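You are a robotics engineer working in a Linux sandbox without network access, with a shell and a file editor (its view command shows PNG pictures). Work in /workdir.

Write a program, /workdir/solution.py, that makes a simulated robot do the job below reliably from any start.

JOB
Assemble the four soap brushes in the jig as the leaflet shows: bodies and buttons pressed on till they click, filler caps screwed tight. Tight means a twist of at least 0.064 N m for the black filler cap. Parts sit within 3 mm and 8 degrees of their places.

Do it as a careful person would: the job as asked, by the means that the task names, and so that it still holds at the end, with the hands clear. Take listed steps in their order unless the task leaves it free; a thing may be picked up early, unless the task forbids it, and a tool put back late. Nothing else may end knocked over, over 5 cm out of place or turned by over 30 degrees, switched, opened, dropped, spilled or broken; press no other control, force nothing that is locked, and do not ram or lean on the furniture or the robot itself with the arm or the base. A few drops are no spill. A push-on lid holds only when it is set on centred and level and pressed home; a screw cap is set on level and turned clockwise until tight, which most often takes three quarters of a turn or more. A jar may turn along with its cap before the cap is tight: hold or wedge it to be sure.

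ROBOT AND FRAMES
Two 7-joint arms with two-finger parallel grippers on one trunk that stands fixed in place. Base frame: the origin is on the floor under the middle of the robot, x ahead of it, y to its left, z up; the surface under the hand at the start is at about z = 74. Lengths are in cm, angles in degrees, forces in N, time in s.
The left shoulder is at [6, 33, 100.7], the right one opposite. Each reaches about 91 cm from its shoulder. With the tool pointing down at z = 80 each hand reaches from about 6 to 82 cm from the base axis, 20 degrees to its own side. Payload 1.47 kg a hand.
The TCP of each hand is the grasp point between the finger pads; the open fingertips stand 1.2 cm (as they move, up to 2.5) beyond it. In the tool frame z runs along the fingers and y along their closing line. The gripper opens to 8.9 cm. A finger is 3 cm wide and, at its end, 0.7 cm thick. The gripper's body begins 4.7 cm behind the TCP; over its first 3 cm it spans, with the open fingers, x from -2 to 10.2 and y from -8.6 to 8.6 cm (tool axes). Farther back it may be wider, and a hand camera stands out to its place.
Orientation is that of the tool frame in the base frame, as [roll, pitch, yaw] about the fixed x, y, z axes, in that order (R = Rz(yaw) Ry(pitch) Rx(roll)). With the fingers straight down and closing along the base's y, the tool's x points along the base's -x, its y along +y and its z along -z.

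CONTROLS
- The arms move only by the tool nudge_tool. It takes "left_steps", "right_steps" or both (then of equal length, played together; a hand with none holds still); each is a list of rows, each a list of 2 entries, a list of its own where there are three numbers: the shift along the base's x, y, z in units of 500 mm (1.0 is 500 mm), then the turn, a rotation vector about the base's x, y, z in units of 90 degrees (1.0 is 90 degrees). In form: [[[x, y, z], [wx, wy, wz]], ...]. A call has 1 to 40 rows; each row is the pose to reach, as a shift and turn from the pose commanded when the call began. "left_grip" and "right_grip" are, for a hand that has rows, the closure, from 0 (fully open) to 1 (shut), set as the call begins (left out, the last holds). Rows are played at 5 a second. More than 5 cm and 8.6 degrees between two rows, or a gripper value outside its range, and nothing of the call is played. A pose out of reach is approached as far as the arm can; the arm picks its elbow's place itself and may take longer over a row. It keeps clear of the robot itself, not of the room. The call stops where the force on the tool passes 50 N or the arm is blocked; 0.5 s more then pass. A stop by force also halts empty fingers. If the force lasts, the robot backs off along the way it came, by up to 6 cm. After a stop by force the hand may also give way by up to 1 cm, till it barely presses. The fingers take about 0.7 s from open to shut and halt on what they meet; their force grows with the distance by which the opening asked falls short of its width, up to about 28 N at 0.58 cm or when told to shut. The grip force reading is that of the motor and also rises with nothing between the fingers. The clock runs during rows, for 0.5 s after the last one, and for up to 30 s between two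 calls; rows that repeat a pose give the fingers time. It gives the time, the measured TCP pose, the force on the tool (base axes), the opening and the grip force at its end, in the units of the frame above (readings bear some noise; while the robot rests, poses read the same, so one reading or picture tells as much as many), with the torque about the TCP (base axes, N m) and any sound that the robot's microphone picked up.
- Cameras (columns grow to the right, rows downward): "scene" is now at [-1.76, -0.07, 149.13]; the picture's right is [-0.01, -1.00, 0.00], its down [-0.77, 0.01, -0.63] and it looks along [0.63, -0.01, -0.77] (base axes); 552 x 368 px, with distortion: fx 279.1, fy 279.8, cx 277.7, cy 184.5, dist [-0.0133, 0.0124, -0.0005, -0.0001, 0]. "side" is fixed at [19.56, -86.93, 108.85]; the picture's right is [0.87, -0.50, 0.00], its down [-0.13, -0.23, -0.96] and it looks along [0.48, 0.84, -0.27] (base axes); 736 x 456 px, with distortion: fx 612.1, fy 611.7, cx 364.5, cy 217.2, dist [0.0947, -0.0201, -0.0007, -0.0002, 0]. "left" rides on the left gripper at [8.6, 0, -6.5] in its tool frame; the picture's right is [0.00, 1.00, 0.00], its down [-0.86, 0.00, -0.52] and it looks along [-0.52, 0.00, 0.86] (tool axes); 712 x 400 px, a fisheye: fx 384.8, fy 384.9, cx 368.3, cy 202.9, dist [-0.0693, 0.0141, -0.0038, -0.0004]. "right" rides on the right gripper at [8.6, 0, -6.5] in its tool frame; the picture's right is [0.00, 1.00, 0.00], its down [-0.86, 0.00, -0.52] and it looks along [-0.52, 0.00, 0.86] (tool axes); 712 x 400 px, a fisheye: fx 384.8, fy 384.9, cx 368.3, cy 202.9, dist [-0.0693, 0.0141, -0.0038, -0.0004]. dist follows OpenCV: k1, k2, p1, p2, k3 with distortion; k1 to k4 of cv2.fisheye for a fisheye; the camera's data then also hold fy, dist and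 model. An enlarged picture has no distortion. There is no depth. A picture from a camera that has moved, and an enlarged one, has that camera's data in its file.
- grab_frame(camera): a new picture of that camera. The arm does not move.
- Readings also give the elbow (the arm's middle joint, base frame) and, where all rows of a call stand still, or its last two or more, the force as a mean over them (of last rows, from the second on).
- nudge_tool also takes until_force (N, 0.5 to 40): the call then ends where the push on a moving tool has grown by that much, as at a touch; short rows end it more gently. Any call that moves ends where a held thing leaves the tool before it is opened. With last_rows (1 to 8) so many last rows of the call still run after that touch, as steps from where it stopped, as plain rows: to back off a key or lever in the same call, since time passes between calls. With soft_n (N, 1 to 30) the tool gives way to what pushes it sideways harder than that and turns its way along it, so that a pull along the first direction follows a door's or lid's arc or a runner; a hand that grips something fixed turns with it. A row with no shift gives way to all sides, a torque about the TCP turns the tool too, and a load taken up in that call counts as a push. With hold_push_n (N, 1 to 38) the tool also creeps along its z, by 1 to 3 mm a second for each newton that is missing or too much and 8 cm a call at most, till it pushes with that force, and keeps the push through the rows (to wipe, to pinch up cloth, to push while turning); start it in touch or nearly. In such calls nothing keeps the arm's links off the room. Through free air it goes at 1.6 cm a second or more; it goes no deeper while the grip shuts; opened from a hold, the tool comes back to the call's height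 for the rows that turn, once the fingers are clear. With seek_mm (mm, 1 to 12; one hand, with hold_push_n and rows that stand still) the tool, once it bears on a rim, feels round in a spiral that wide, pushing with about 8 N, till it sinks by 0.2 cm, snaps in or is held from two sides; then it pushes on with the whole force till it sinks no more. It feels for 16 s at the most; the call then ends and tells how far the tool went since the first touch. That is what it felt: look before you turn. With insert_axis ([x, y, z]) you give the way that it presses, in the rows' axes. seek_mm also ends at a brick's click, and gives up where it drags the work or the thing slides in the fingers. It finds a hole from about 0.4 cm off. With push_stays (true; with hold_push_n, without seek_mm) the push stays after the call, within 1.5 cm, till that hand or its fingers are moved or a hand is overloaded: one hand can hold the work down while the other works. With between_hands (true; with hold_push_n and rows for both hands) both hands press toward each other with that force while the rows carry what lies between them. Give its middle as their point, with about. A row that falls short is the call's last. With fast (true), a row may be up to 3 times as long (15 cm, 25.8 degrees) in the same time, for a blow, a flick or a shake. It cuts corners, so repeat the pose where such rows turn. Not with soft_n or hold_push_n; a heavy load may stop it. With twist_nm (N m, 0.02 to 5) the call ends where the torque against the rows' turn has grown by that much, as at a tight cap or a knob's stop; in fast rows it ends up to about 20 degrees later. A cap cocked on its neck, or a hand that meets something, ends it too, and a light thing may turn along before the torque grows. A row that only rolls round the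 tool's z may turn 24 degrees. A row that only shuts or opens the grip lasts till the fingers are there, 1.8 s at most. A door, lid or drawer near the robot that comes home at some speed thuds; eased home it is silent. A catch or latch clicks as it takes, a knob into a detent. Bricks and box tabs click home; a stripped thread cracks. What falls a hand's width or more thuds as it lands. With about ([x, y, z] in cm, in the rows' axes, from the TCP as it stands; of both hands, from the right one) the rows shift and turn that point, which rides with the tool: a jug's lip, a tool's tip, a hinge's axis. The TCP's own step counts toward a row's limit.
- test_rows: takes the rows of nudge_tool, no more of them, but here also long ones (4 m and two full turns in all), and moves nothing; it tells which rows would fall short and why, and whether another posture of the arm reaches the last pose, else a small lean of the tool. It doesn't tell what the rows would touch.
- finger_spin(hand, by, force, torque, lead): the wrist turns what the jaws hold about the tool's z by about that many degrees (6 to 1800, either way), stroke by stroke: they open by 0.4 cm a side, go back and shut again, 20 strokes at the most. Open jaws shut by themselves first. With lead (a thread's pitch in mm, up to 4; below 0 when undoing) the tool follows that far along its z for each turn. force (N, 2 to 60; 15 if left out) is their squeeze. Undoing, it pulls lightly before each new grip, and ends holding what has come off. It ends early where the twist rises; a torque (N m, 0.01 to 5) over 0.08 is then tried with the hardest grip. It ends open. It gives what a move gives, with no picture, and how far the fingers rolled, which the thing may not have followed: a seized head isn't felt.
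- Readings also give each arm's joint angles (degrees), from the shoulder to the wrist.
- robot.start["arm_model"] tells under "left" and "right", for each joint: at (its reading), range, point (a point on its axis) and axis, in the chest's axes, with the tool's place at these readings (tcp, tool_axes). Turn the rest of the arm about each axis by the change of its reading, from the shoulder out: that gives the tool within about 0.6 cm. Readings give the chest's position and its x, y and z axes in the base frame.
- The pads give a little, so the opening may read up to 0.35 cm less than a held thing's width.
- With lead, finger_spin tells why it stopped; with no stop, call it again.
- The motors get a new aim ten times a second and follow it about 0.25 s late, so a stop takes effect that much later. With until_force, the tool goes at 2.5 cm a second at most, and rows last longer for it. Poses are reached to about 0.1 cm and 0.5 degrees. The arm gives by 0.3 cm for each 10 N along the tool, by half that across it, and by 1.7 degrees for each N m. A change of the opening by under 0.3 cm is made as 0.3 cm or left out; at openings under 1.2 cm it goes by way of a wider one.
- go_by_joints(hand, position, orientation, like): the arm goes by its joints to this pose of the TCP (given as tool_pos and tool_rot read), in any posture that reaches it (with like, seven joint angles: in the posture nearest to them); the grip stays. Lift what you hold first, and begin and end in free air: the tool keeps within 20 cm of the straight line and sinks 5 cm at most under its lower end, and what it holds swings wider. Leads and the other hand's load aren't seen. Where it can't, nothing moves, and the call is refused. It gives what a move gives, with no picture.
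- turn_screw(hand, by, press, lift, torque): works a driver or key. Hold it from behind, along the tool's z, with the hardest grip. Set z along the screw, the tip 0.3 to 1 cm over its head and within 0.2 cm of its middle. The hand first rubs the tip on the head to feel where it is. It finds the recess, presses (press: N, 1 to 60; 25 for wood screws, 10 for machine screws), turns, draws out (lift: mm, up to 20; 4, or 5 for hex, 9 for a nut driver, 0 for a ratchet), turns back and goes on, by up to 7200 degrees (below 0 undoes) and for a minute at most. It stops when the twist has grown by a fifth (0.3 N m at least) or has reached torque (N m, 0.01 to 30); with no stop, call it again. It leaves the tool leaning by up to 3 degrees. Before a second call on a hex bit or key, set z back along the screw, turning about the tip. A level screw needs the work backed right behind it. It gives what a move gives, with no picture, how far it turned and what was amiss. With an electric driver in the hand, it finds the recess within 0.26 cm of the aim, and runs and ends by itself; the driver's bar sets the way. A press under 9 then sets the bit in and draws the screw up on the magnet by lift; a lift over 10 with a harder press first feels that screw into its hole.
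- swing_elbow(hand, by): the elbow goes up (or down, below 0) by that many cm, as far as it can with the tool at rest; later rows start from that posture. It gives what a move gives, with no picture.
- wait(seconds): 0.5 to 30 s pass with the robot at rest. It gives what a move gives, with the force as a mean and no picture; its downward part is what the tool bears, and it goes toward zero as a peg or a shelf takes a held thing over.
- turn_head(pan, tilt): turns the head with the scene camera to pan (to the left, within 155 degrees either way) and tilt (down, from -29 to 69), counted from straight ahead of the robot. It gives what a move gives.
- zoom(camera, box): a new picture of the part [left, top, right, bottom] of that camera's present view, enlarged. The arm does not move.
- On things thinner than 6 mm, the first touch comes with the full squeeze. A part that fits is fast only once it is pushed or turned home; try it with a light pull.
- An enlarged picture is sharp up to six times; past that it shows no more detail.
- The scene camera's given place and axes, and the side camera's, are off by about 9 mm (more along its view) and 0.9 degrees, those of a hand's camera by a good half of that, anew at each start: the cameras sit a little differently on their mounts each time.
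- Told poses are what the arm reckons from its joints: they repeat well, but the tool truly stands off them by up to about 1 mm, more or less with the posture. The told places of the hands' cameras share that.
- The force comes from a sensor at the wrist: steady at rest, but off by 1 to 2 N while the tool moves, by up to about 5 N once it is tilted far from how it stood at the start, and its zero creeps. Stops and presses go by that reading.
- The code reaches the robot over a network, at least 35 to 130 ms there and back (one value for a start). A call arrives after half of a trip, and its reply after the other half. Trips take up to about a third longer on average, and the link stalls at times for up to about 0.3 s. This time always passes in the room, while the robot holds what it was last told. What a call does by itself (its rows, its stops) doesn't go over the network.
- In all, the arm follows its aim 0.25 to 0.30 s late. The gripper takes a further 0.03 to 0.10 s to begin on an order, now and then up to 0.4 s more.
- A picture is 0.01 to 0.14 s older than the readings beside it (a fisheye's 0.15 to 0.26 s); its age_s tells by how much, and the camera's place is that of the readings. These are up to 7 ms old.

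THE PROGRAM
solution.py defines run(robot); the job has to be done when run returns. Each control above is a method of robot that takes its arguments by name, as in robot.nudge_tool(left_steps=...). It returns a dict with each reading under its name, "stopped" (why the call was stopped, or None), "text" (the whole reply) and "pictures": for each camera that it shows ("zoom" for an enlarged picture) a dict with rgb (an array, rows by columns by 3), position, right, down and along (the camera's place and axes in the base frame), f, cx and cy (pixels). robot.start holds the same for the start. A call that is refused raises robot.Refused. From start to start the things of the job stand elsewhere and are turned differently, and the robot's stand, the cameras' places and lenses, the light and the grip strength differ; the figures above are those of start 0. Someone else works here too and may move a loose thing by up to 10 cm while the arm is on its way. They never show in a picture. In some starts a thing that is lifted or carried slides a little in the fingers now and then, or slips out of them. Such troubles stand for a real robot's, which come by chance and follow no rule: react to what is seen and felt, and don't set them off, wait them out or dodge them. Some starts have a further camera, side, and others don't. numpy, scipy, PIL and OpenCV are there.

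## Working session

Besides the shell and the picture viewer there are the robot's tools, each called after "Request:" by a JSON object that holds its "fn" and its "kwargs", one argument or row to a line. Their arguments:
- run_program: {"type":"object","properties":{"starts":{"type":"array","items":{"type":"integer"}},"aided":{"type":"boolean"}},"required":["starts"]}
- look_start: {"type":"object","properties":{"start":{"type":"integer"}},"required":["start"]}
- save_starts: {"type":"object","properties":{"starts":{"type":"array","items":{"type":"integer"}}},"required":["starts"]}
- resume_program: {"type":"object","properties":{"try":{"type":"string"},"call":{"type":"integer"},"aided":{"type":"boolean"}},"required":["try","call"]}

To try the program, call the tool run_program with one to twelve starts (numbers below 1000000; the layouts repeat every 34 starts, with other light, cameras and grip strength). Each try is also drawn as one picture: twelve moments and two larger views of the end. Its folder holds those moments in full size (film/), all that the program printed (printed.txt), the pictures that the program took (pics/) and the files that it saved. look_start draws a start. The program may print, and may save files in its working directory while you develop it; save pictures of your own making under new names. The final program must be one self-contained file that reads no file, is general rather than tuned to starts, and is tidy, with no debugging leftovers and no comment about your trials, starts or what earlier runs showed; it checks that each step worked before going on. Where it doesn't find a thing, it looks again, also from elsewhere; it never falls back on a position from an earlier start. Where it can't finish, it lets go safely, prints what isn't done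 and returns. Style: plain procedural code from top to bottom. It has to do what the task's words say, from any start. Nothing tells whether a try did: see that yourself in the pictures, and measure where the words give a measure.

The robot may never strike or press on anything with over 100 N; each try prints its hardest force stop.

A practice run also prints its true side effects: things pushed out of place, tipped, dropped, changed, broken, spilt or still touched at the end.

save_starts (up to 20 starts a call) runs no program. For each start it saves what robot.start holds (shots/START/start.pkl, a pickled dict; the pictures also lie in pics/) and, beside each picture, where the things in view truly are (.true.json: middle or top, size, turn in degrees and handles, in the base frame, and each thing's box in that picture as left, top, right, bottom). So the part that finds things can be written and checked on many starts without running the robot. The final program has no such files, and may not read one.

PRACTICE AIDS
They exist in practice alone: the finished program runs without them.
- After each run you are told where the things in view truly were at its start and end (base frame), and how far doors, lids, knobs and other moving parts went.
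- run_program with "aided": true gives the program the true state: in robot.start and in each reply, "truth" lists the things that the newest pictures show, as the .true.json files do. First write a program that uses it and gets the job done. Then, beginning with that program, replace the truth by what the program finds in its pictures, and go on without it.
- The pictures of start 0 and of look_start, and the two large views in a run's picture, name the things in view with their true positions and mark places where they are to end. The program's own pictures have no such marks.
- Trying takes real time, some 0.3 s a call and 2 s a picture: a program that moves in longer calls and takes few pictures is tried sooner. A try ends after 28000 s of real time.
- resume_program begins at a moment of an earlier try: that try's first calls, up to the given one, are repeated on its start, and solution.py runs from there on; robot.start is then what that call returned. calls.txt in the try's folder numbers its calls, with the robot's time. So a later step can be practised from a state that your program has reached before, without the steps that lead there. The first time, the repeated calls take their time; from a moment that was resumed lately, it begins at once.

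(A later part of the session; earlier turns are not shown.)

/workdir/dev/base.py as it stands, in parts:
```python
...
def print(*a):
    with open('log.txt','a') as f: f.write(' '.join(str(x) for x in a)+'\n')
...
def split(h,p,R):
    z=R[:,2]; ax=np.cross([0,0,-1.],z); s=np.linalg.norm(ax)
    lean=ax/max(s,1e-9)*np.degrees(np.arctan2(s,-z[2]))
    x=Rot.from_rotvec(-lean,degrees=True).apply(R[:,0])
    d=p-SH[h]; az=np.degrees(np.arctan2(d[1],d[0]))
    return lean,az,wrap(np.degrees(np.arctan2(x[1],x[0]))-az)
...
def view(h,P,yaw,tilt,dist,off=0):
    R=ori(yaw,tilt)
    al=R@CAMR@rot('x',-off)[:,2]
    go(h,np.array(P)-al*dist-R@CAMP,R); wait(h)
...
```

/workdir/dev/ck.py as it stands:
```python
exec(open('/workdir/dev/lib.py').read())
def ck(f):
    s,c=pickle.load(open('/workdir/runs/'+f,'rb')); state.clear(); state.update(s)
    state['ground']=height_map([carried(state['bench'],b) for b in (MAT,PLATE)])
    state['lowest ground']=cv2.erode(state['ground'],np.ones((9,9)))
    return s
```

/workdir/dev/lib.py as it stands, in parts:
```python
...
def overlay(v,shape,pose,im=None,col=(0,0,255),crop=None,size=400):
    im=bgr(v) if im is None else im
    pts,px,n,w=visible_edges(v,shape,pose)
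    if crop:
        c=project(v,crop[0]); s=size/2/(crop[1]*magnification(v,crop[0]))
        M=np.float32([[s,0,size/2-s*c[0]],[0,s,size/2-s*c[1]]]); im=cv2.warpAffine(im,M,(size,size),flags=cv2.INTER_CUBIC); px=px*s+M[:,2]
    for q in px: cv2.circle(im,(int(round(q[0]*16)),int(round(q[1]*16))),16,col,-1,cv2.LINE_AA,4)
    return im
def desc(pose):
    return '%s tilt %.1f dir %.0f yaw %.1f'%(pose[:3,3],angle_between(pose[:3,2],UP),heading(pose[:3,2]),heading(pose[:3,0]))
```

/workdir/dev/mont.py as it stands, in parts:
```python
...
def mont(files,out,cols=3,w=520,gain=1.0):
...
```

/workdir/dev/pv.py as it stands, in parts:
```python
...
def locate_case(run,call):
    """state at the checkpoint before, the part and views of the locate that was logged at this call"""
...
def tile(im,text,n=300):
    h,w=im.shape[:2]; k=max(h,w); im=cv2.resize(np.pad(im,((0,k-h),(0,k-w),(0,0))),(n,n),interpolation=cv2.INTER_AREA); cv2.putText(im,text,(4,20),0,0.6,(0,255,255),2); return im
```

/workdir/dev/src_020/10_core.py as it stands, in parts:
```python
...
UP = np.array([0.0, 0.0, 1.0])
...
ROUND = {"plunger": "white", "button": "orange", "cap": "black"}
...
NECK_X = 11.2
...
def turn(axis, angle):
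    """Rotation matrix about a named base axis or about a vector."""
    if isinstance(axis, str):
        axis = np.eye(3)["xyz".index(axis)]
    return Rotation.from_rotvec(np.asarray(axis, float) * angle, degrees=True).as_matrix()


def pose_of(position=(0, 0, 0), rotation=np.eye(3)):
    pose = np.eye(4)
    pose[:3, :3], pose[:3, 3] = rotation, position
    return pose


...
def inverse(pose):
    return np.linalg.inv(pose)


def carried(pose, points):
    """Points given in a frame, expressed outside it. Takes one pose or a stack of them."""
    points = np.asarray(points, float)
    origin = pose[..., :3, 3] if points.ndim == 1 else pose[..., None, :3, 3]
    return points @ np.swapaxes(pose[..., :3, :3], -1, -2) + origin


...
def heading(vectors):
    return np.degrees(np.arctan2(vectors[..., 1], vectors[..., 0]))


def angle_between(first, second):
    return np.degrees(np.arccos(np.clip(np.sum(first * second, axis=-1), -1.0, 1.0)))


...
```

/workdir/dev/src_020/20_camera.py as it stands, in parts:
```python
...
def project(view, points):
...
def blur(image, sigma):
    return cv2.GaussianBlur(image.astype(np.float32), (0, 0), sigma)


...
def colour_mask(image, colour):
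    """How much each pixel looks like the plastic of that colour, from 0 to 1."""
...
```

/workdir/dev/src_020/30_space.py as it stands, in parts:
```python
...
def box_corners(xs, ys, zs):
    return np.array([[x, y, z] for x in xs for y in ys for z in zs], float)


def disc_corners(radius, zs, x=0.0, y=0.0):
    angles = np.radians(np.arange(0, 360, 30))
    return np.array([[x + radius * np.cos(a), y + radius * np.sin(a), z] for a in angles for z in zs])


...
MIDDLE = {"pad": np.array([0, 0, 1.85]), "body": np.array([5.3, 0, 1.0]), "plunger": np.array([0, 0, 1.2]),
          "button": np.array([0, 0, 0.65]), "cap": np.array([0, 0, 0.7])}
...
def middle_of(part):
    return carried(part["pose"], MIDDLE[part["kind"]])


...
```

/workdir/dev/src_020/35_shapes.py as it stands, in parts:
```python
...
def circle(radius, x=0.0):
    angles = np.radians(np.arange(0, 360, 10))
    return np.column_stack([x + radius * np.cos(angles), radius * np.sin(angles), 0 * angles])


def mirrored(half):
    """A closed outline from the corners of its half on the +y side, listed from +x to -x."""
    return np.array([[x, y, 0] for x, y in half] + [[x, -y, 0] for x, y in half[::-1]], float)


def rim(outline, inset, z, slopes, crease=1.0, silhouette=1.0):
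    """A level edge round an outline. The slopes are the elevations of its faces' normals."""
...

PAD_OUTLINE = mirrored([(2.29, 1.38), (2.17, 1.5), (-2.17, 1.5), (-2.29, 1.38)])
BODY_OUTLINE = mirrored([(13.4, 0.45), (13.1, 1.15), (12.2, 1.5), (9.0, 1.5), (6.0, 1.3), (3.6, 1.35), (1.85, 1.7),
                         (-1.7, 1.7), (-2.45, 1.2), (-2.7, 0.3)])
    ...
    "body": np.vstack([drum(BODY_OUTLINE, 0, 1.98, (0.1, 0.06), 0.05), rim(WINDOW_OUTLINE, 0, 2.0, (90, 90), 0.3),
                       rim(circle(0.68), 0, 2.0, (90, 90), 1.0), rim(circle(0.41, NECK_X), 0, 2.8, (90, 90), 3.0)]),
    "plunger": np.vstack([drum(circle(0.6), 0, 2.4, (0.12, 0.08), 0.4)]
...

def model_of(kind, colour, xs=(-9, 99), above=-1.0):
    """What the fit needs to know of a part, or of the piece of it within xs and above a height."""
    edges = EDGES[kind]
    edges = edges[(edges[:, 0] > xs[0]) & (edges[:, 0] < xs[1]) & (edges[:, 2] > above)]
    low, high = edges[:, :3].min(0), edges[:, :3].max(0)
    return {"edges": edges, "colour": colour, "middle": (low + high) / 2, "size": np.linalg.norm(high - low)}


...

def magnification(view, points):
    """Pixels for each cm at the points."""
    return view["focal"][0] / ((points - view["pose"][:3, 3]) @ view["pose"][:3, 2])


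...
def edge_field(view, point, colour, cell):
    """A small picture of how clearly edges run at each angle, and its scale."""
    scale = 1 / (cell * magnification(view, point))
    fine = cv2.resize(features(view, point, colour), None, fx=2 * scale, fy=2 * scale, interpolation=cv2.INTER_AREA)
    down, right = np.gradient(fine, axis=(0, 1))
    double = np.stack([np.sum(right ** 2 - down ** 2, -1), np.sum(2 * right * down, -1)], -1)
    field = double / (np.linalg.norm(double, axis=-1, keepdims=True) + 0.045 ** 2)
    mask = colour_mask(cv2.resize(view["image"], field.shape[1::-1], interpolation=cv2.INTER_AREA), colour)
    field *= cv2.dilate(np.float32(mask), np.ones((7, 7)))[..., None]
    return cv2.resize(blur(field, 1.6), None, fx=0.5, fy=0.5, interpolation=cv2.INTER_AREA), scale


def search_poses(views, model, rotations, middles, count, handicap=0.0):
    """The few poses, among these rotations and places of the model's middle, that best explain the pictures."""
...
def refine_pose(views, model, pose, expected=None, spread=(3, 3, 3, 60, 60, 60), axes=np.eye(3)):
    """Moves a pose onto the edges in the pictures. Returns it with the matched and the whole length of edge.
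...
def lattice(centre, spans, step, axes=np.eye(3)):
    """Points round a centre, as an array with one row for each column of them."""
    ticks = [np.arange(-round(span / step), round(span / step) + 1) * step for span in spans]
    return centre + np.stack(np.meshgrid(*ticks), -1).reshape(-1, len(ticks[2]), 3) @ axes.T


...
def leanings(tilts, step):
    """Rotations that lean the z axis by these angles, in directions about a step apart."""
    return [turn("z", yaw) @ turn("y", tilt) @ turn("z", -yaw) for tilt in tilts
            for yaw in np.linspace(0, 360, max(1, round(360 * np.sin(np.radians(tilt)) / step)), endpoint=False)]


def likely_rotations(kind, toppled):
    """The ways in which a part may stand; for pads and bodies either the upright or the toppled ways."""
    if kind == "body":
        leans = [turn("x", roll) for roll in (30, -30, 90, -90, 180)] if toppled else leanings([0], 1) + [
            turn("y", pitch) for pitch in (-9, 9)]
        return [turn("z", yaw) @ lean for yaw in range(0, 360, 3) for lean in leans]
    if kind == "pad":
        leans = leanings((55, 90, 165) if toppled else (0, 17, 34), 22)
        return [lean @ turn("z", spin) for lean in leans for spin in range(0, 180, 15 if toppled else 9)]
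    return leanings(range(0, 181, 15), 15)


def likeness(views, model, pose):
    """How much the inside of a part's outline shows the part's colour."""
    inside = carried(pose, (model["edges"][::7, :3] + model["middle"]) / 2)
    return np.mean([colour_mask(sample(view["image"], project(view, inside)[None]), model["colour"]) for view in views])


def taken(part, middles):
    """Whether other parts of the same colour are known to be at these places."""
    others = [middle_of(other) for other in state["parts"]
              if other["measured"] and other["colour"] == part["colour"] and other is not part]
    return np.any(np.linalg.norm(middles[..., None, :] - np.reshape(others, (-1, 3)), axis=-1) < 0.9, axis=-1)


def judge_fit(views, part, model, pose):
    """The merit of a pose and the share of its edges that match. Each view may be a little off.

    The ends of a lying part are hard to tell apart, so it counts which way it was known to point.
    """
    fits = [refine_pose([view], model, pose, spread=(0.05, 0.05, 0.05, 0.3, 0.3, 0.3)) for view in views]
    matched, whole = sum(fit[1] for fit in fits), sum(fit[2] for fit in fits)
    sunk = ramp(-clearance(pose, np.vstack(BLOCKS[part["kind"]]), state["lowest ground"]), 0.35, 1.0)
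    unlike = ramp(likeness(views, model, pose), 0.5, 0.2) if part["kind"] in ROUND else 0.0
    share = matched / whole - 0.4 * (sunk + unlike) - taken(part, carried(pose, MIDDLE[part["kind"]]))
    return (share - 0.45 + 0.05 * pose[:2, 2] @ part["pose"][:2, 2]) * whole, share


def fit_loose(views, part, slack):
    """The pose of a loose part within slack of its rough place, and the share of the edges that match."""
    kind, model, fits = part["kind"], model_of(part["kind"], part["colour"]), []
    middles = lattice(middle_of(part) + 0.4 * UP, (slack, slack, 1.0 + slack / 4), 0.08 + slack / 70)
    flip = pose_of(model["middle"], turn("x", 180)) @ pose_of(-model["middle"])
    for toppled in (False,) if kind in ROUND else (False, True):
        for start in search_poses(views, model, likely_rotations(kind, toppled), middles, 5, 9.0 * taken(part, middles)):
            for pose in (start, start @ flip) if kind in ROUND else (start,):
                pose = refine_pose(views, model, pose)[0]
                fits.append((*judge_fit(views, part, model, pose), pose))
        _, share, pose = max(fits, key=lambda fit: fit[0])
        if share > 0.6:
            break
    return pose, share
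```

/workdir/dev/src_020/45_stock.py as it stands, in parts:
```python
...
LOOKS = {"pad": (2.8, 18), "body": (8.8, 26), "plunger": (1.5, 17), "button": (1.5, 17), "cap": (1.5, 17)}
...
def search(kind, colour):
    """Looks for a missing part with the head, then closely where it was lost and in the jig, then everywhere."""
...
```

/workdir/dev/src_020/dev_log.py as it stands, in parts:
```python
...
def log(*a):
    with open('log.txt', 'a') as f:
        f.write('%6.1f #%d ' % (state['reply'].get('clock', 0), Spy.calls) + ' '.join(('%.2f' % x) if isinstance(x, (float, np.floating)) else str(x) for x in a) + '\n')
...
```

View /tmp/v.png

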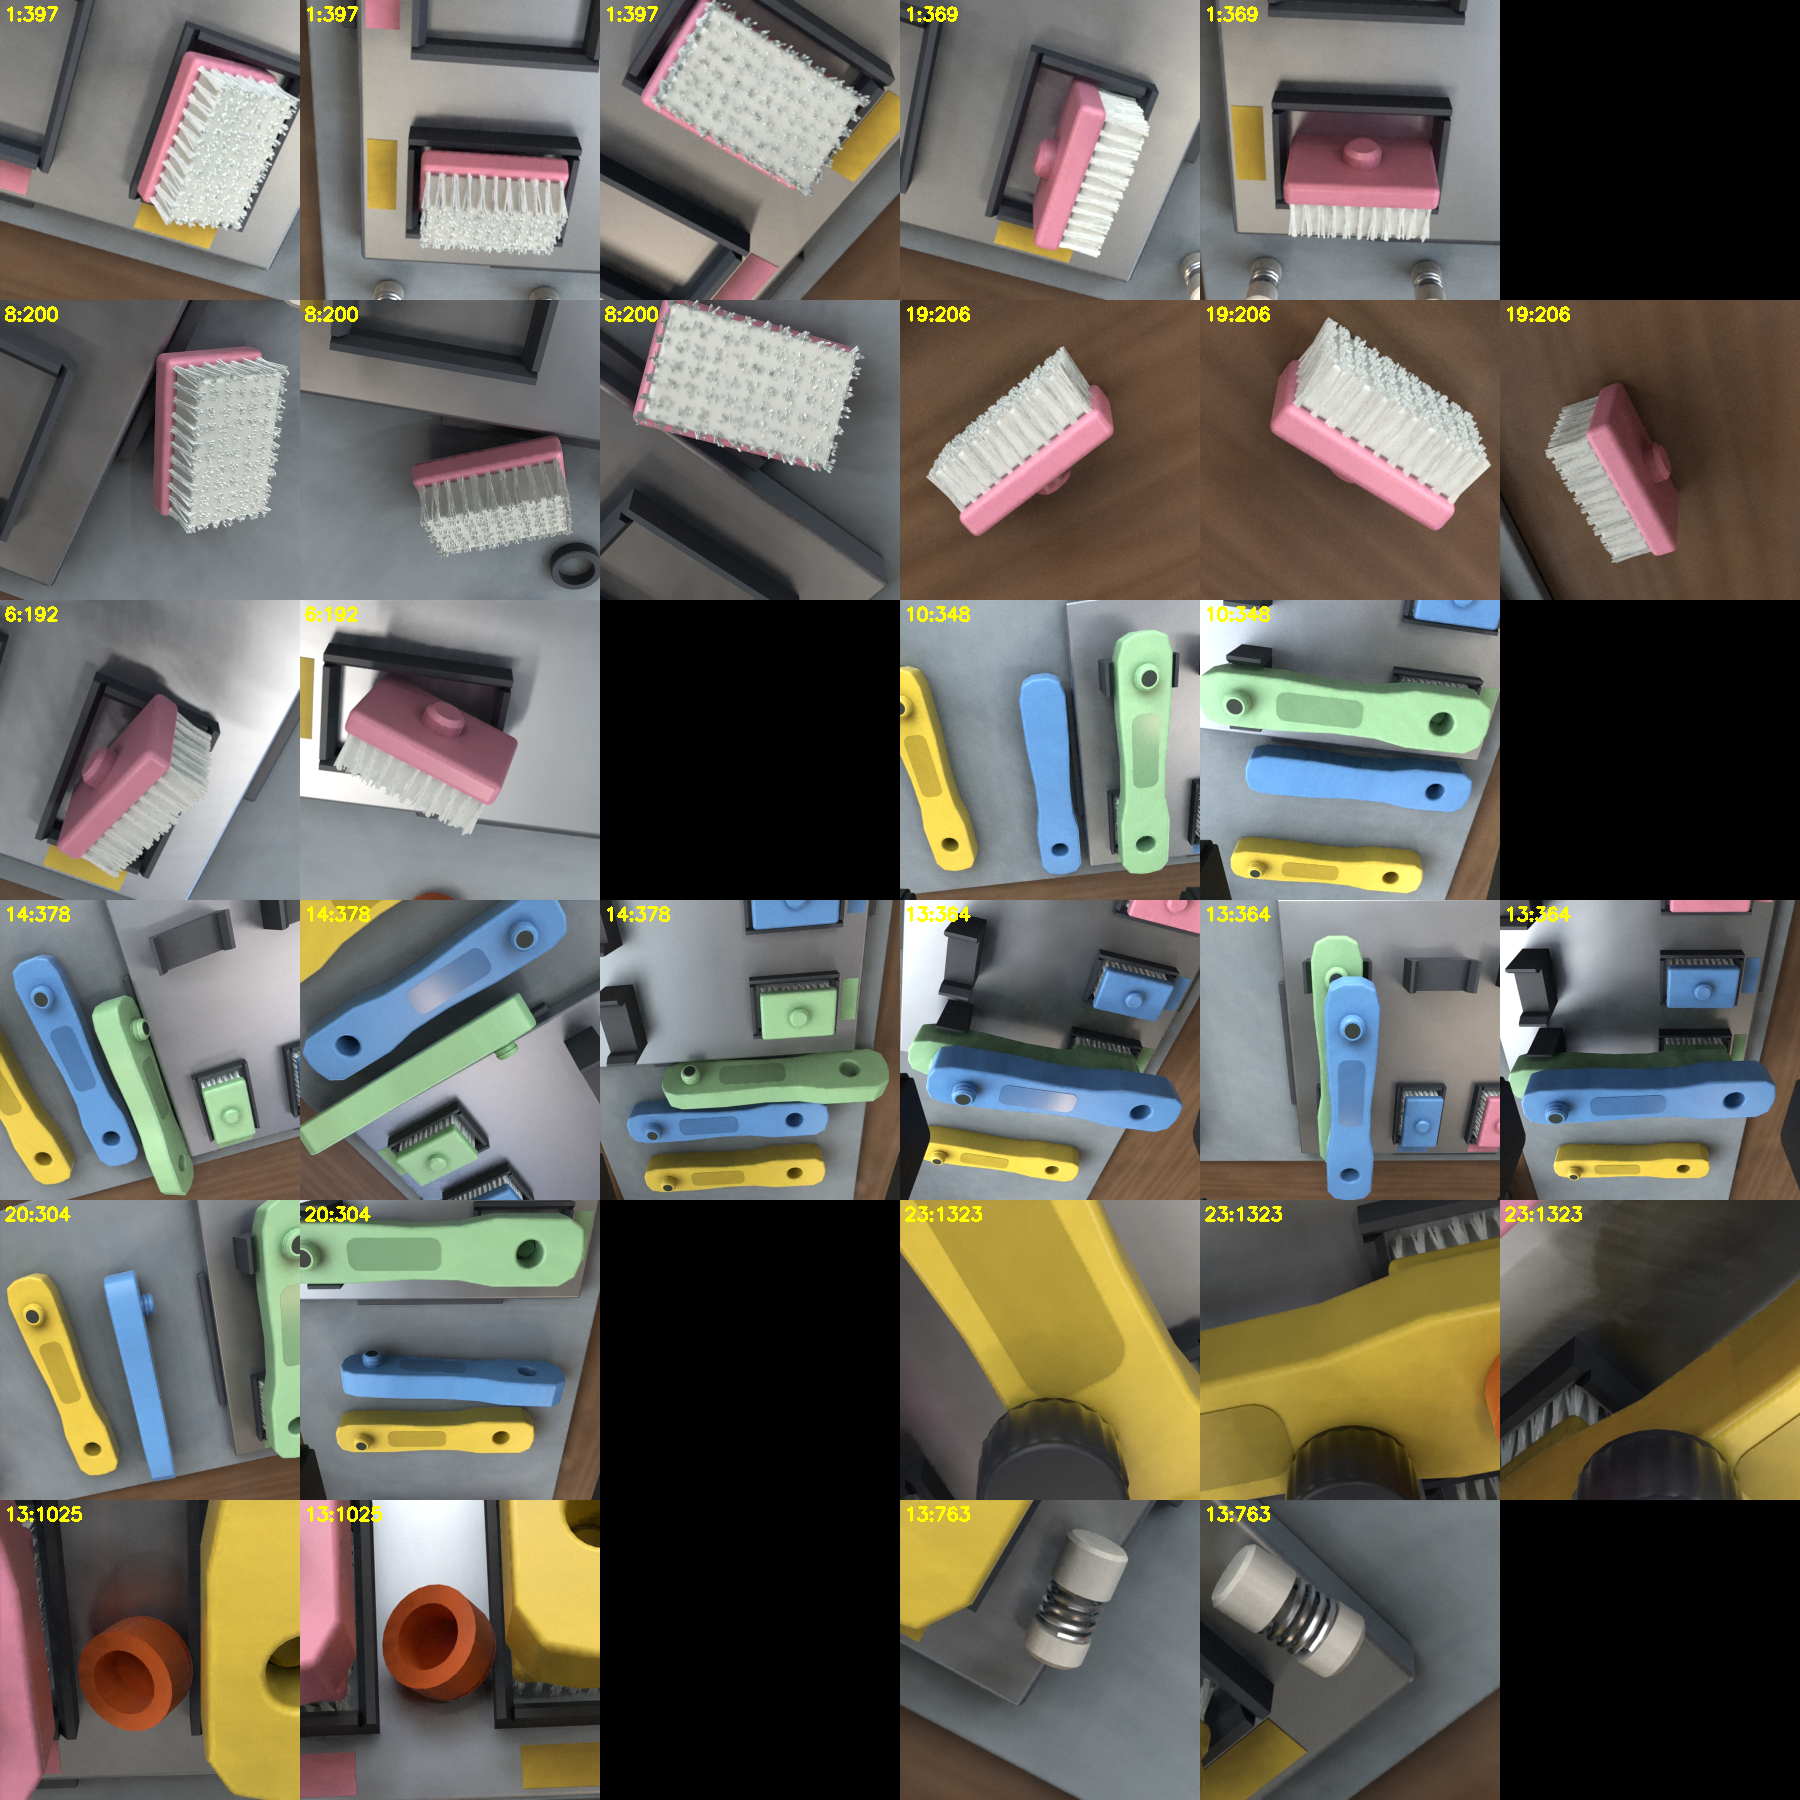

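```bash
cd /workdir && python - <<'E'
import glob,re,numpy as np,collections
D=collections.defaultdict(list)
for f in glob.glob('runs/0[12][057]_start*/log.txt'):
    for l in open(f):
        m=re.search(r' locate (\w+) \w+ \w+ \[.*?\] (\S+) -> .* tilt (\S+) dir.* share (\S+)',l)
        if m and float(m.group(2))<2 and float(m.group(3))<5 and float(m.group(4))>0.6: D[m.group(1)].append(float(m.group(4)))
for k,v in D.items(): print(k,len(v),np.percentile(v,[0,1,3,10,25,50]).round(2))
E
grep -h "#348 locate" runs/020_start10/log.txt; grep -h "#378 locate" runs/020_start14/log.txt;  grep -h "#364 locate" runs/020_start13/log.txt; grep -h "#206 locate" runs/020_start19/log.txt; grep -h "#192 locate" runs/020_start6/log.txt; grep -h "#200 locate" runs/020_start8/log.txt;  grep -hE "#(397|369) locate" runs/020_start1/log.txt; grep -n "visible_edges" -r src dev/*.py | cut -c1-120
```

```text
body 220 [0.65 0.69 0.7  0.71 0.74 0.83]
cap 148 [0.72 0.74 0.75 0.79 0.8  0.82]
button 144 [0.77 0.84 0.86 0.89 0.91 0.92]
pad 123 [0.64 0.71 0.79 0.86 0.88 0.9 ]
plunger 150 [0.71 0.71 0.74 0.8  0.84 0.86]
 584.5 #348 locate body blue left [59.93 25.91 75.85] 1.70 -> [54.29 25.85 75.24] tilt 5.3 dir -132 yaw -1.1 share 0.67 | err [-0.15  0.06  0.96] true tilt 177 yaw 179.0
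 732.8 #378 locate body green left [59.35 14.91 75.91] 1.70 -> [52.45 14.86 78.54] tilt 169.9 dir -99 yaw 0.5 share 0.44 | err [0.17 0.17 0.01] true tilt 66 yaw -2.0
 685.9 #364 locate body blue left [59.53 18.61 77.07] 1.70 -> [64.6  18.51 79.92] tilt 179.8 dir -118 yaw 176.9 share 0.27 | err [-2.15 -0.6  -1.08] true tilt 0 yaw 0.0
 375.3 #206 locate pad pink left [54.46  3.53 75.84] 1.70 -> [54.61  3.43 74.8 ] tilt 39.2 dir 9 yaw 98.3 share 0.44 | err [ 0.33 -0.04  0.3 ] true tilt 86 yaw 98.0
 354.5 #192 locate pad pink right [ 57.44 -11.01  78.01] 1.70 -> [ 56.33 -11.85  78.05] tilt 83.7 dir 76 yaw 164.3 share 0.81 | err [ 0.04 -0.19  0.09] true tilt 86 yaw -87.0
 385.6 #200 locate pad pink right [ 52.2  -10.57  76.7 ] 1.70 -> [ 53.69 -11.66  78.03] tilt 171.8 dir 116 yaw -156.0 share 0.60 | err [0.01 0.   0.44] true tilt 153 yaw 24.0
1006.7 #369 locate pad pink right [ 60.81 -15.07  77.99] 1.70 -> [ 61.06 -13.47  77.88] tilt 95.9 dir -90 yaw 0.3 share 0.75 | err [-0.03  0.93  0.15] true tilt 86 yaw 0.0
1079.7 #397 locate pad pink right [ 59.74 -13.82  77.99] 1.70 -> [ 61.   -14.99  79.53] tilt 178.4 dir -95 yaw -179.8 share 0.56 | err [0.   0.18 0.73] true tilt 155 yaw -180.0
src/35_shapes.py:77:def visible_edges(view, edges, pose):
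src/35_shapes.py:120:            _, pixels, normals, weights = visible_edges(view, model["edges"], pose)
src/35_shapes.py:136:    points, pixels, normals, weights = visible_edges(view, model["edges"], pose)
dev/lib.py:19:    pts,px,n,w=visible_edges(v,shape,pose)
```

```bash
cd /workdir && python - <<'E'
import re
p='src/35_shapes.py'; s=open(p).read()
def rep(a,b):
    global s
    assert s.count(a)==1,(s.count(a),a); s=s.replace(a,b)
rep('''PAD_OUTLINE = mirrored(''','''def slab(outline, xs, zs):
    """The corners of the piece of an upright prism that lies within xs."""
    return np.array([[x, y, z] for x, y, _ in outline if xs[0] <= x <= xs[1] for z in zs])


PAD_OUTLINE = mirrored(''')
rep('''rim(circle(0.68), 0, 2.0, (90, 90), 1.0), rim(circle(0.41, NECK_X), 0, 2.8, (90, 90), 3.0)]),''',
'''rim(circle(0.68), 0, 2.0, (90, 90), 1.0), rim(circle(0.68), 0, 0, (-90, -90), 1.0),
                       rim(circle(0.41, NECK_X), 0, 2.8, (90, 90), 3.0)]),''')
rep('''

def model_of(kind''','''COLOURED = {
    "pad": [slab(PAD_OUTLINE, (-3, 3), (1.55, 2.16)), disc_corners(0.52, (2.2, 2.6))],
    "body": [slab(BODY_OUTLINE, xs, (0, 2)) for xs in ((-3, 1.85), (1.85, 3.6), (3.6, 6), (6, 14))]
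    + [disc_corners(0.7, (2, 2.8), NECK_X)],
}
BRISTLES = np.vstack([box_corners((-2.25, 2.25), (-1.45, 1.45), (0.05,)),
                      box_corners((-2.1, 2.1), (-1.3, 1.3), (1.5,))])


def model_of(kind''')
rep('''    return {"edges": edges, "colour": colour, "middle": (low + high) / 2, "size": np.linalg.norm(high - low)}''',
'''    return {"kind": kind, "colour": colour, "edges": edges, "coloured": [],
            "middle": (low + high) / 2, "size": np.linalg.norm(high - low)}''')
rep('''def visible_edges(view, edges, pose):
    """The points, pixels, normals in the picture and weights of the bits of edge that face a camera."""
    sight = carried(inverse(pose), view["pose"][:3, 3]) - edges[:, :3]
    facing = sum(np.sum(edges[:, start:start + 3] * sight, axis=1) > 0 for start in (6, 9))
    weights = np.choose(facing, [0, edges[:, 13], edges[:, 12]])
''','''def hull_of(pixels):
    return cv2.convexHull(np.int32(np.rint(pixels * 16)))


def bristles_before(view, model, pose):
    """Whether a camera sees a pad from the side of its bristles, which then hide some of it."""
    return model["kind"] == "pad" and carried(inverse(pose), view["pose"][:3, 3])[2] < 1.5


def coloured_area(view, model, pose, corner, scale, shape):
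    """Where a part's own colour would show, in a scaled picture that begins at a corner."""
    area = np.zeros(shape, np.uint8)
    layers = [(block, 1) for block in model["coloured"]] + [(BRISTLES, 0)] * int(bristles_before(view, model, pose))
    for block, value in layers:
        cv2.fillConvexPoly(area, hull_of((project(view, carried(pose, block)) - corner) * scale), value, shift=4)
    return area


def visible_edges(view, model, pose):
    """The points, pixels, normals in the picture and weights of the bits of edge that a camera sees."""
    edges = model["edges"]
    sight = carried(inverse(pose), view["pose"][:3, 3]) - edges[:, :3]
    facing = sum(np.sum(edges[:, start:start + 3] * sight, axis=1) > 0 for start in (6, 9))
    weights = np.choose(facing, [0, edges[:, 13], edges[:, 12]])
    if bristles_before(view, model, pose):
        hull = hull_of(project(view, carried(pose, BRISTLES)))
        weights = weights * [cv2.pointPolygonTest(hull, tuple(pixel), False) < 0
                             for pixel in 16 * project(view, carried(pose, edges[:, :3]))] + 1e-6 * weights
''')
rep('''    """A small picture of how clearly edges run at each angle, and its scale."""''','''    """A small picture of how clearly edges run at each angle and of where the colour is, and its scale."""''')
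rep('''    return cv2.resize(blur(field, 1.6), None, fx=0.5, fy=0.5, interpolation=cv2.INTER_AREA), scale''',
'''    field = np.dstack([blur(field, 1.6), np.float32(mask) - 0.5])
    return cv2.resize(field, None, fx=0.5, fy=0.5, interpolation=cv2.INTER_AREA), scale''')
rep('''            _, pixels, normals, weights = visible_edges(view, model["edges"], pose)
            offsets = np.int32(np.rint((pixels - project(view, centre)) * scale)).clip(-150, 150)
            reach = int(np.abs(offsets).max(initial=1))
            template = np.zeros((2 * reach + 1, 2 * reach + 1, 2), np.float32)
            double = np.column_stack([normals[:, 0] ** 2 - normals[:, 1] ** 2, 2 * normals[:, 0] * normals[:, 1]])
            np.add.at(template, (offsets[:, 1] + reach, offsets[:, 0] + reach), double * weights[:, None])
''','''            _, pixels, normals, weights = visible_edges(view, model, pose)
            offsets = np.int32(np.rint((pixels - project(view, centre)) * scale)).clip(-150, 150)
            reach = int(np.abs(offsets).max(initial=1))
            template = np.zeros((2 * reach + 1, 2 * reach + 1, 3), np.float32)
            double = np.column_stack([normals[:, 0] ** 2 - normals[:, 1] ** 2, 2 * normals[:, 0] * normals[:, 1]])
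            np.add.at(template[..., :2], (offsets[:, 1] + reach, offsets[:, 0] + reach), double * weights[:, None])
            corner = project(view, centre) - reach / scale
            template[..., 2] = AREA_WEIGHT * cell ** 2 * coloured_area(view, model, pose, corner, scale, template.shape[:2])
''')
rep('''visible_edges(view, model["edges"], pose)
    offsets, zoom''','''visible_edges(view, model, pose)
    offsets, zoom''')
rep('''def magnification(view, points):''','''AREA_WEIGHT = 2.0


def magnification(view, points):''')
a=s.index('def likely_rotations'); b=s.index('def likeness')
s=s[:a]+'''def likely_rotations(kind):
    """The ways in which a part most often stands or lies."""
    if kind == "body":
        return [turn("z", yaw) @ turn("y", pitch) for yaw in range(0, 360, 3) for pitch in (-9, 0, 9)]
    if kind == "pad":
        return [lean @ turn("z", spin) for lean in leanings((0, 17, 34), 22) for spin in range(0, 180, 9)]
    return leanings(range(0, 181, 15), 15)


def toppled_rotations(kind, rough):
    """The ways in which a pad may lie after a fall, or a body that lies about along the x of a rough pose."""
    if kind == "pad":
        return [lean @ turn("z", spin) for lean in leanings(range(45, 181, 19), 22) for spin in range(0, 180, 18)]
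    return [turn("z", heading(rough[:3, 0]) + end + yaw) @ turn("y", pitch) @ turn("x", roll) for end in (0, 180)
            for yaw in (-7, 0, 7) for pitch in range(-27, 28, 9) for roll in range(0, 360, 30)]


'''+s[b:]
rep('''def taken(part, middles):''','''def area_explained(view, model, pose):
    """By how many square cm more of a part's coloured area shows its colour than does not."""
    area = coloured_area(view, model, pose, 0, 1, view["image"].shape[:2])[::4, ::4] > 0
    mask = colour_mask(view["image"][::4, ::4], model["colour"])
    return np.sum(2 * mask[area] - 1) * (4 / magnification(view, carried(pose, model["middle"]))) ** 2


def taken(part, middles):''')
rep('''    return (share - 0.45 + 0.05 * pose[:2, 2] @ part["pose"][:2, 2]) * whole, share''',
'''    area = sum(area_explained(view, model, pose) for view in views)
    return (share - 0.45 + 0.05 * pose[:2, 2] @ part["pose"][:2, 2]) * whole + AREA_WEIGHT / 2 * area, share''')
a=s.index('def fit_loose')
s=s[:a]+'''def fit_loose(views, part, slack):
    """The pose of a loose part within slack of its rough place, and the share of the edges that match."""
    kind, fits = part["kind"], []
    model = dict(model_of(kind, part["colour"]), coloured=COLOURED.get(kind, []))
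    middles = lattice(middle_of(part) + (0.35 * slack - 0.2) * UP, (slack, slack, 0.6 + 0.48 * slack), 0.08 + slack / 70)
    flip = pose_of(MIDDLE[kind], turn("x", 180)) @ pose_of(-MIDDLE[kind])
    rotations = likely_rotations(kind)
    for count in (5, 10):
        for start in search_poses(views, model, rotations, middles, count, 9.0 * taken(part, middles)) + [part["pose"]]:
            for pose in (start, start @ flip):
                pose = refine_pose(views, model, pose)[0]
                fits.append((*judge_fit(views, part, model, pose), pose))
        merit, share, pose = max(fits, key=lambda fit: fit[0])
        log("   stage", count, merit, share, desc(pose))
        if kind in ROUND or share > 0.62 and angle_between(pose[:3, 2], UP) < 25:
            break
        rotations = toppled_rotations(kind, pose)
    return pose, share
'''
open(p,'w').write(s)
E
sed -i 's/pts,px,n,w=visible_edges(v,shape,pose)/pts,px,n,w=visible_edges(v,shape,pose); px=px[w>1e-4]/' dev/lib.py
cat > dev/x11.py <<'E'
exec(open('/workdir/dev/pv.py').read())
ims=[]
def log(*a): print(*[('%.2f'%x if isinstance(x,(float,np.floating)) else x) for x in a])
for a in sys.argv[2:]:
    s,c=a.split(':'); views,part,slack,l=locate_case('%s_start%s'%(sys.argv[1],s),int(c))
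    t=time.time(); pose,share=fit_loose(views,part,float(os.environ.get('SLACK',slack)))
    m=re.search(r'-> \[(.*?)\] tilt (\S+) dir (\S+) yaw (\S+)',l)
    print(a,part['kind'],'%.0fs'%(time.time()-t),desc(pose),'share %.2f'%share,'|',l.split('|')[-1][-28:])
    model=model_of(part['kind'],part['colour'])
    ims+=[tile(overlay(v,model,pose,crop=(carried(pose,MIDDLE[part['kind']]),LOOKS[part['kind']][0]*1.15),size=300,col=(255,0,0) if part['colour']=='pink' else (0,0,255)),a) for v in views]+[np.zeros((300,300,3),np.uint8)]*(3-len(views))
mont(ims,os.environ.get('OUT','/tmp/v.png'),6,300)
E
(OUT=/tmp/v1.png python dev/x11.py 020 1:397 1:369 8:200 19:206 6:192 > /tmp/o1 2>&1 &  OUT=/tmp/v2.png python dev/x11.py 020 10:348 14:378 13:364 20:304 > /tmp/o2 2>&1; wait); cat /tmp/o1 /tmp/o2; python -c "
import cv2,numpy as np
cv2.imwrite('/tmp/v.png',np.vstack([cv2.imread('/tmp/v1.png'),cv2.imread('/tmp/v2.png')]))"
```

```text
   stage 5 14.32 0.88 [ 60.98 -15.68  78.85] tilt 156.8 dir 92 yaw 0.0
   stage 10 14.45 0.80 [ 60.91 -15.88  78.48] tilt 144.3 dir 91 yaw 0.3
1:397 pad 16s [ 60.91 -15.88  78.48] tilt 144.3 dir 91 yaw 0.3 share 0.80 | 73] true tilt 155 yaw -180.0
   stage 5 11.38 0.57 [ 61.09 -15.63  76.83] tilt 38.8 dir 89 yaw -0.1
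   stage 10 23.25 0.71 [ 61.11 -17.15  77.5 ] tilt 84.1 dir 90 yaw 0.3
1:369 pad 11s [ 61.11 -17.15  77.5 ] tilt 84.1 dir 90 yaw 0.3 share 0.71 |   0.15] true tilt 86 yaw 0.0
   stage 5 9.99 0.80 [ 53.68 -11.64  78.03] tilt 172.2 dir 116 yaw 24.0
   stage 10 11.43 0.85 [ 53.8  -12.1   77.48] tilt 155.1 dir 114 yaw 24.0
8:200 pad 15s [ 53.8  -12.1   77.48] tilt 155.1 dir 114 yaw 24.0 share 0.85 | 0.44] true tilt 153 yaw 24.0
   stage 5 7.32 0.53 [52.87  3.22 77.84] tilt 150.6 dir 10 yaw 98.4
   stage 10 21.72 0.79 [56.46  3.8  75.49] tilt 84.7 dir -172 yaw 98.4
19:206 pad 15s [56.46  3.8  75.49] tilt 84.7 dir -172 yaw 98.4 share 0.79 |  0.3 ] true tilt 86 yaw 98.0
   stage 5 6.54 0.46 [57.22 -8.21 78.38] tilt 36.9 dir -123 yaw 164.1
   stage 10 25.71 0.80 [ 56.31 -11.84  77.84] tilt 83.6 dir 76 yaw 164.3
6:192 pad 11s [ 56.31 -11.84  77.84] tilt 83.6 dir 76 yaw 164.3 share 0.80 | 0.09] true tilt 86 yaw -87.0
   stage 5 136.34 0.83 [54.16 25.59 77.13] tilt 174.6 dir 50 yaw -1.1
   stage 10 136.34 0.83 [54.16 25.59 77.13] tilt 174.6 dir 50 yaw -1.1
10:348 body 15s [54.16 25.59 77.13] tilt 174.6 dir 50 yaw -1.1 share 0.83 | .96] true tilt 177 yaw 179.0
   stage 5 113.83 0.43 [52.33 14.93 78.02] tilt 178.2 dir -126 yaw 0.2
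   stage 10 180.57 0.84 [52.3  14.03 77.36] tilt 115.2 dir 91 yaw 0.1
14:378 body 22s [52.3  14.03 77.36] tilt 115.2 dir 91 yaw 0.1 share 0.84 |  0.01] true tilt 66 yaw -2.0
   stage 5 43.21 0.16 [62.9  19.28 80.76] tilt 168.4 dir -39 yaw 167.8
   stage 10 84.73 0.25 [52.67 21.49 78.92] tilt 161.8 dir -0 yaw -13.4
13:364 body 22s [52.67 21.49 78.92] tilt 161.8 dir -0 yaw -13.4 share 0.25 |   -1.08] true tilt 0 yaw 0.0
   stage 5 51.71 0.24 [49.52 20.09 77.22] tilt 179.3 dir -47 yaw -6.5
   stage 10 116.07 0.82 [49.61 20.43 76.74] tilt 91.1 dir -93 yaw -3.1
20:304 body 15s [49.61 20.43 76.74] tilt 91.1 dir -93 yaw -3.1 share 0.82 | 0.24] true tilt 90 yaw -93.0
```

View /tmp/v.png

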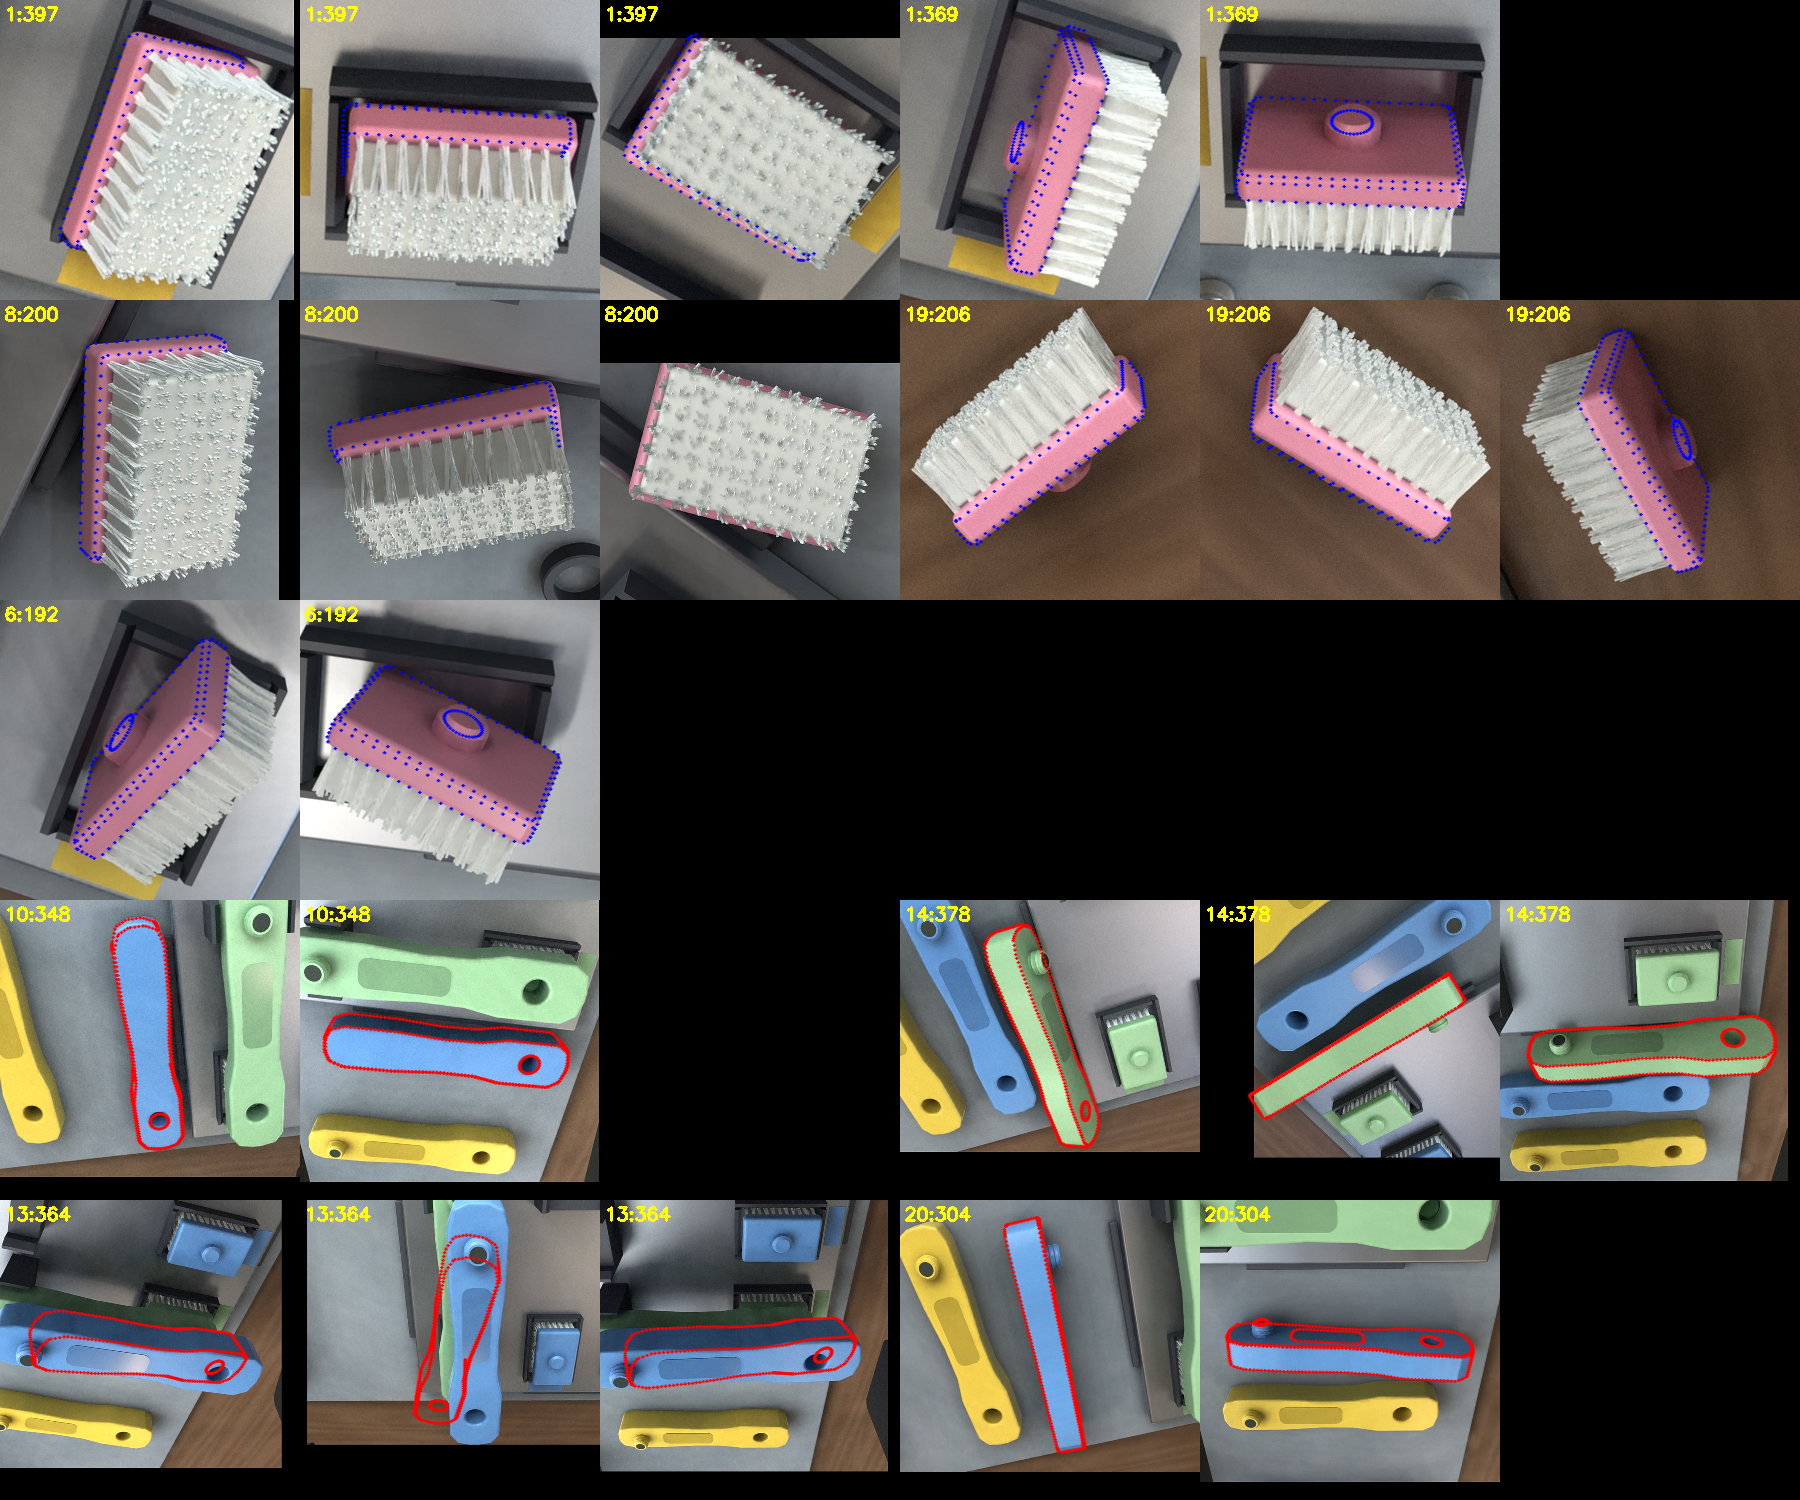

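```bash
cd /workdir && cat > dev/x12.py <<'E'
exec(open('/workdir/dev/pv.py').read())
views,part,slack,l=locate_case('020_start14',378)
model = dict(model_of('body', part["colour"]), coloured=COLOURED['body'])
pose=pose_of([52.3,14.03,77.36],turn('z',0.1)@turn('x',-115.2))
flip = pose_of(MIDDLE['body'], turn("x", 180)) @ pose_of(-MIDDLE['body'])
ims=[]
for p in (pose,pose@flip):
    p=refine_pose(views,model,p)[0]
    print(desc(p),judge_fit(views,part,model,p),[area_explained(v,model,p) for v in views],[refine_pose([v],model,p,spread=(0.05,0.05,0.05,0.3,0.3,0.3))[1:] for v in views])
    ims+=[overlay(v,model,p,crop=(carried(p,[9,0,1]),5),size=500) for v in views]
mont(ims,'/tmp/v.png',3,500)
E
python dev/x12.py
```

```text
[52.29 14.02 77.34] tilt 114.6 dir 91 yaw 0.1 (np.float64(178.4112360517546), np.float64(0.7915314242956141)) [np.float64(48.36462450265293), np.float64(31.28298152400382), np.float64(55.87114509493554)] [(np.float64(33.19382005663401), np.float64(39.73577695868654)), (np.float64(30.40237129612209), np.float64(42.25784740246604)), (np.float64(35.81120507751593), np.float64(43.595067861313424))]
[52.27 15.85 76.52] tilt 65.9 dir -90 yaw -0.0 (np.float64(182.64538752162915), np.float64(0.8032870735757589)) [np.float64(46.90021400942364), np.float64(32.580874401791455), np.float64(52.66905607405819)] [(np.float64(39.46256043449707), np.float64(48.81396002174148)), (np.float64(32.589620332446955), np.float64(39.353937478759434)), (np.float64(42.7614624202383), np.float64(54.76188061244678))]
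```

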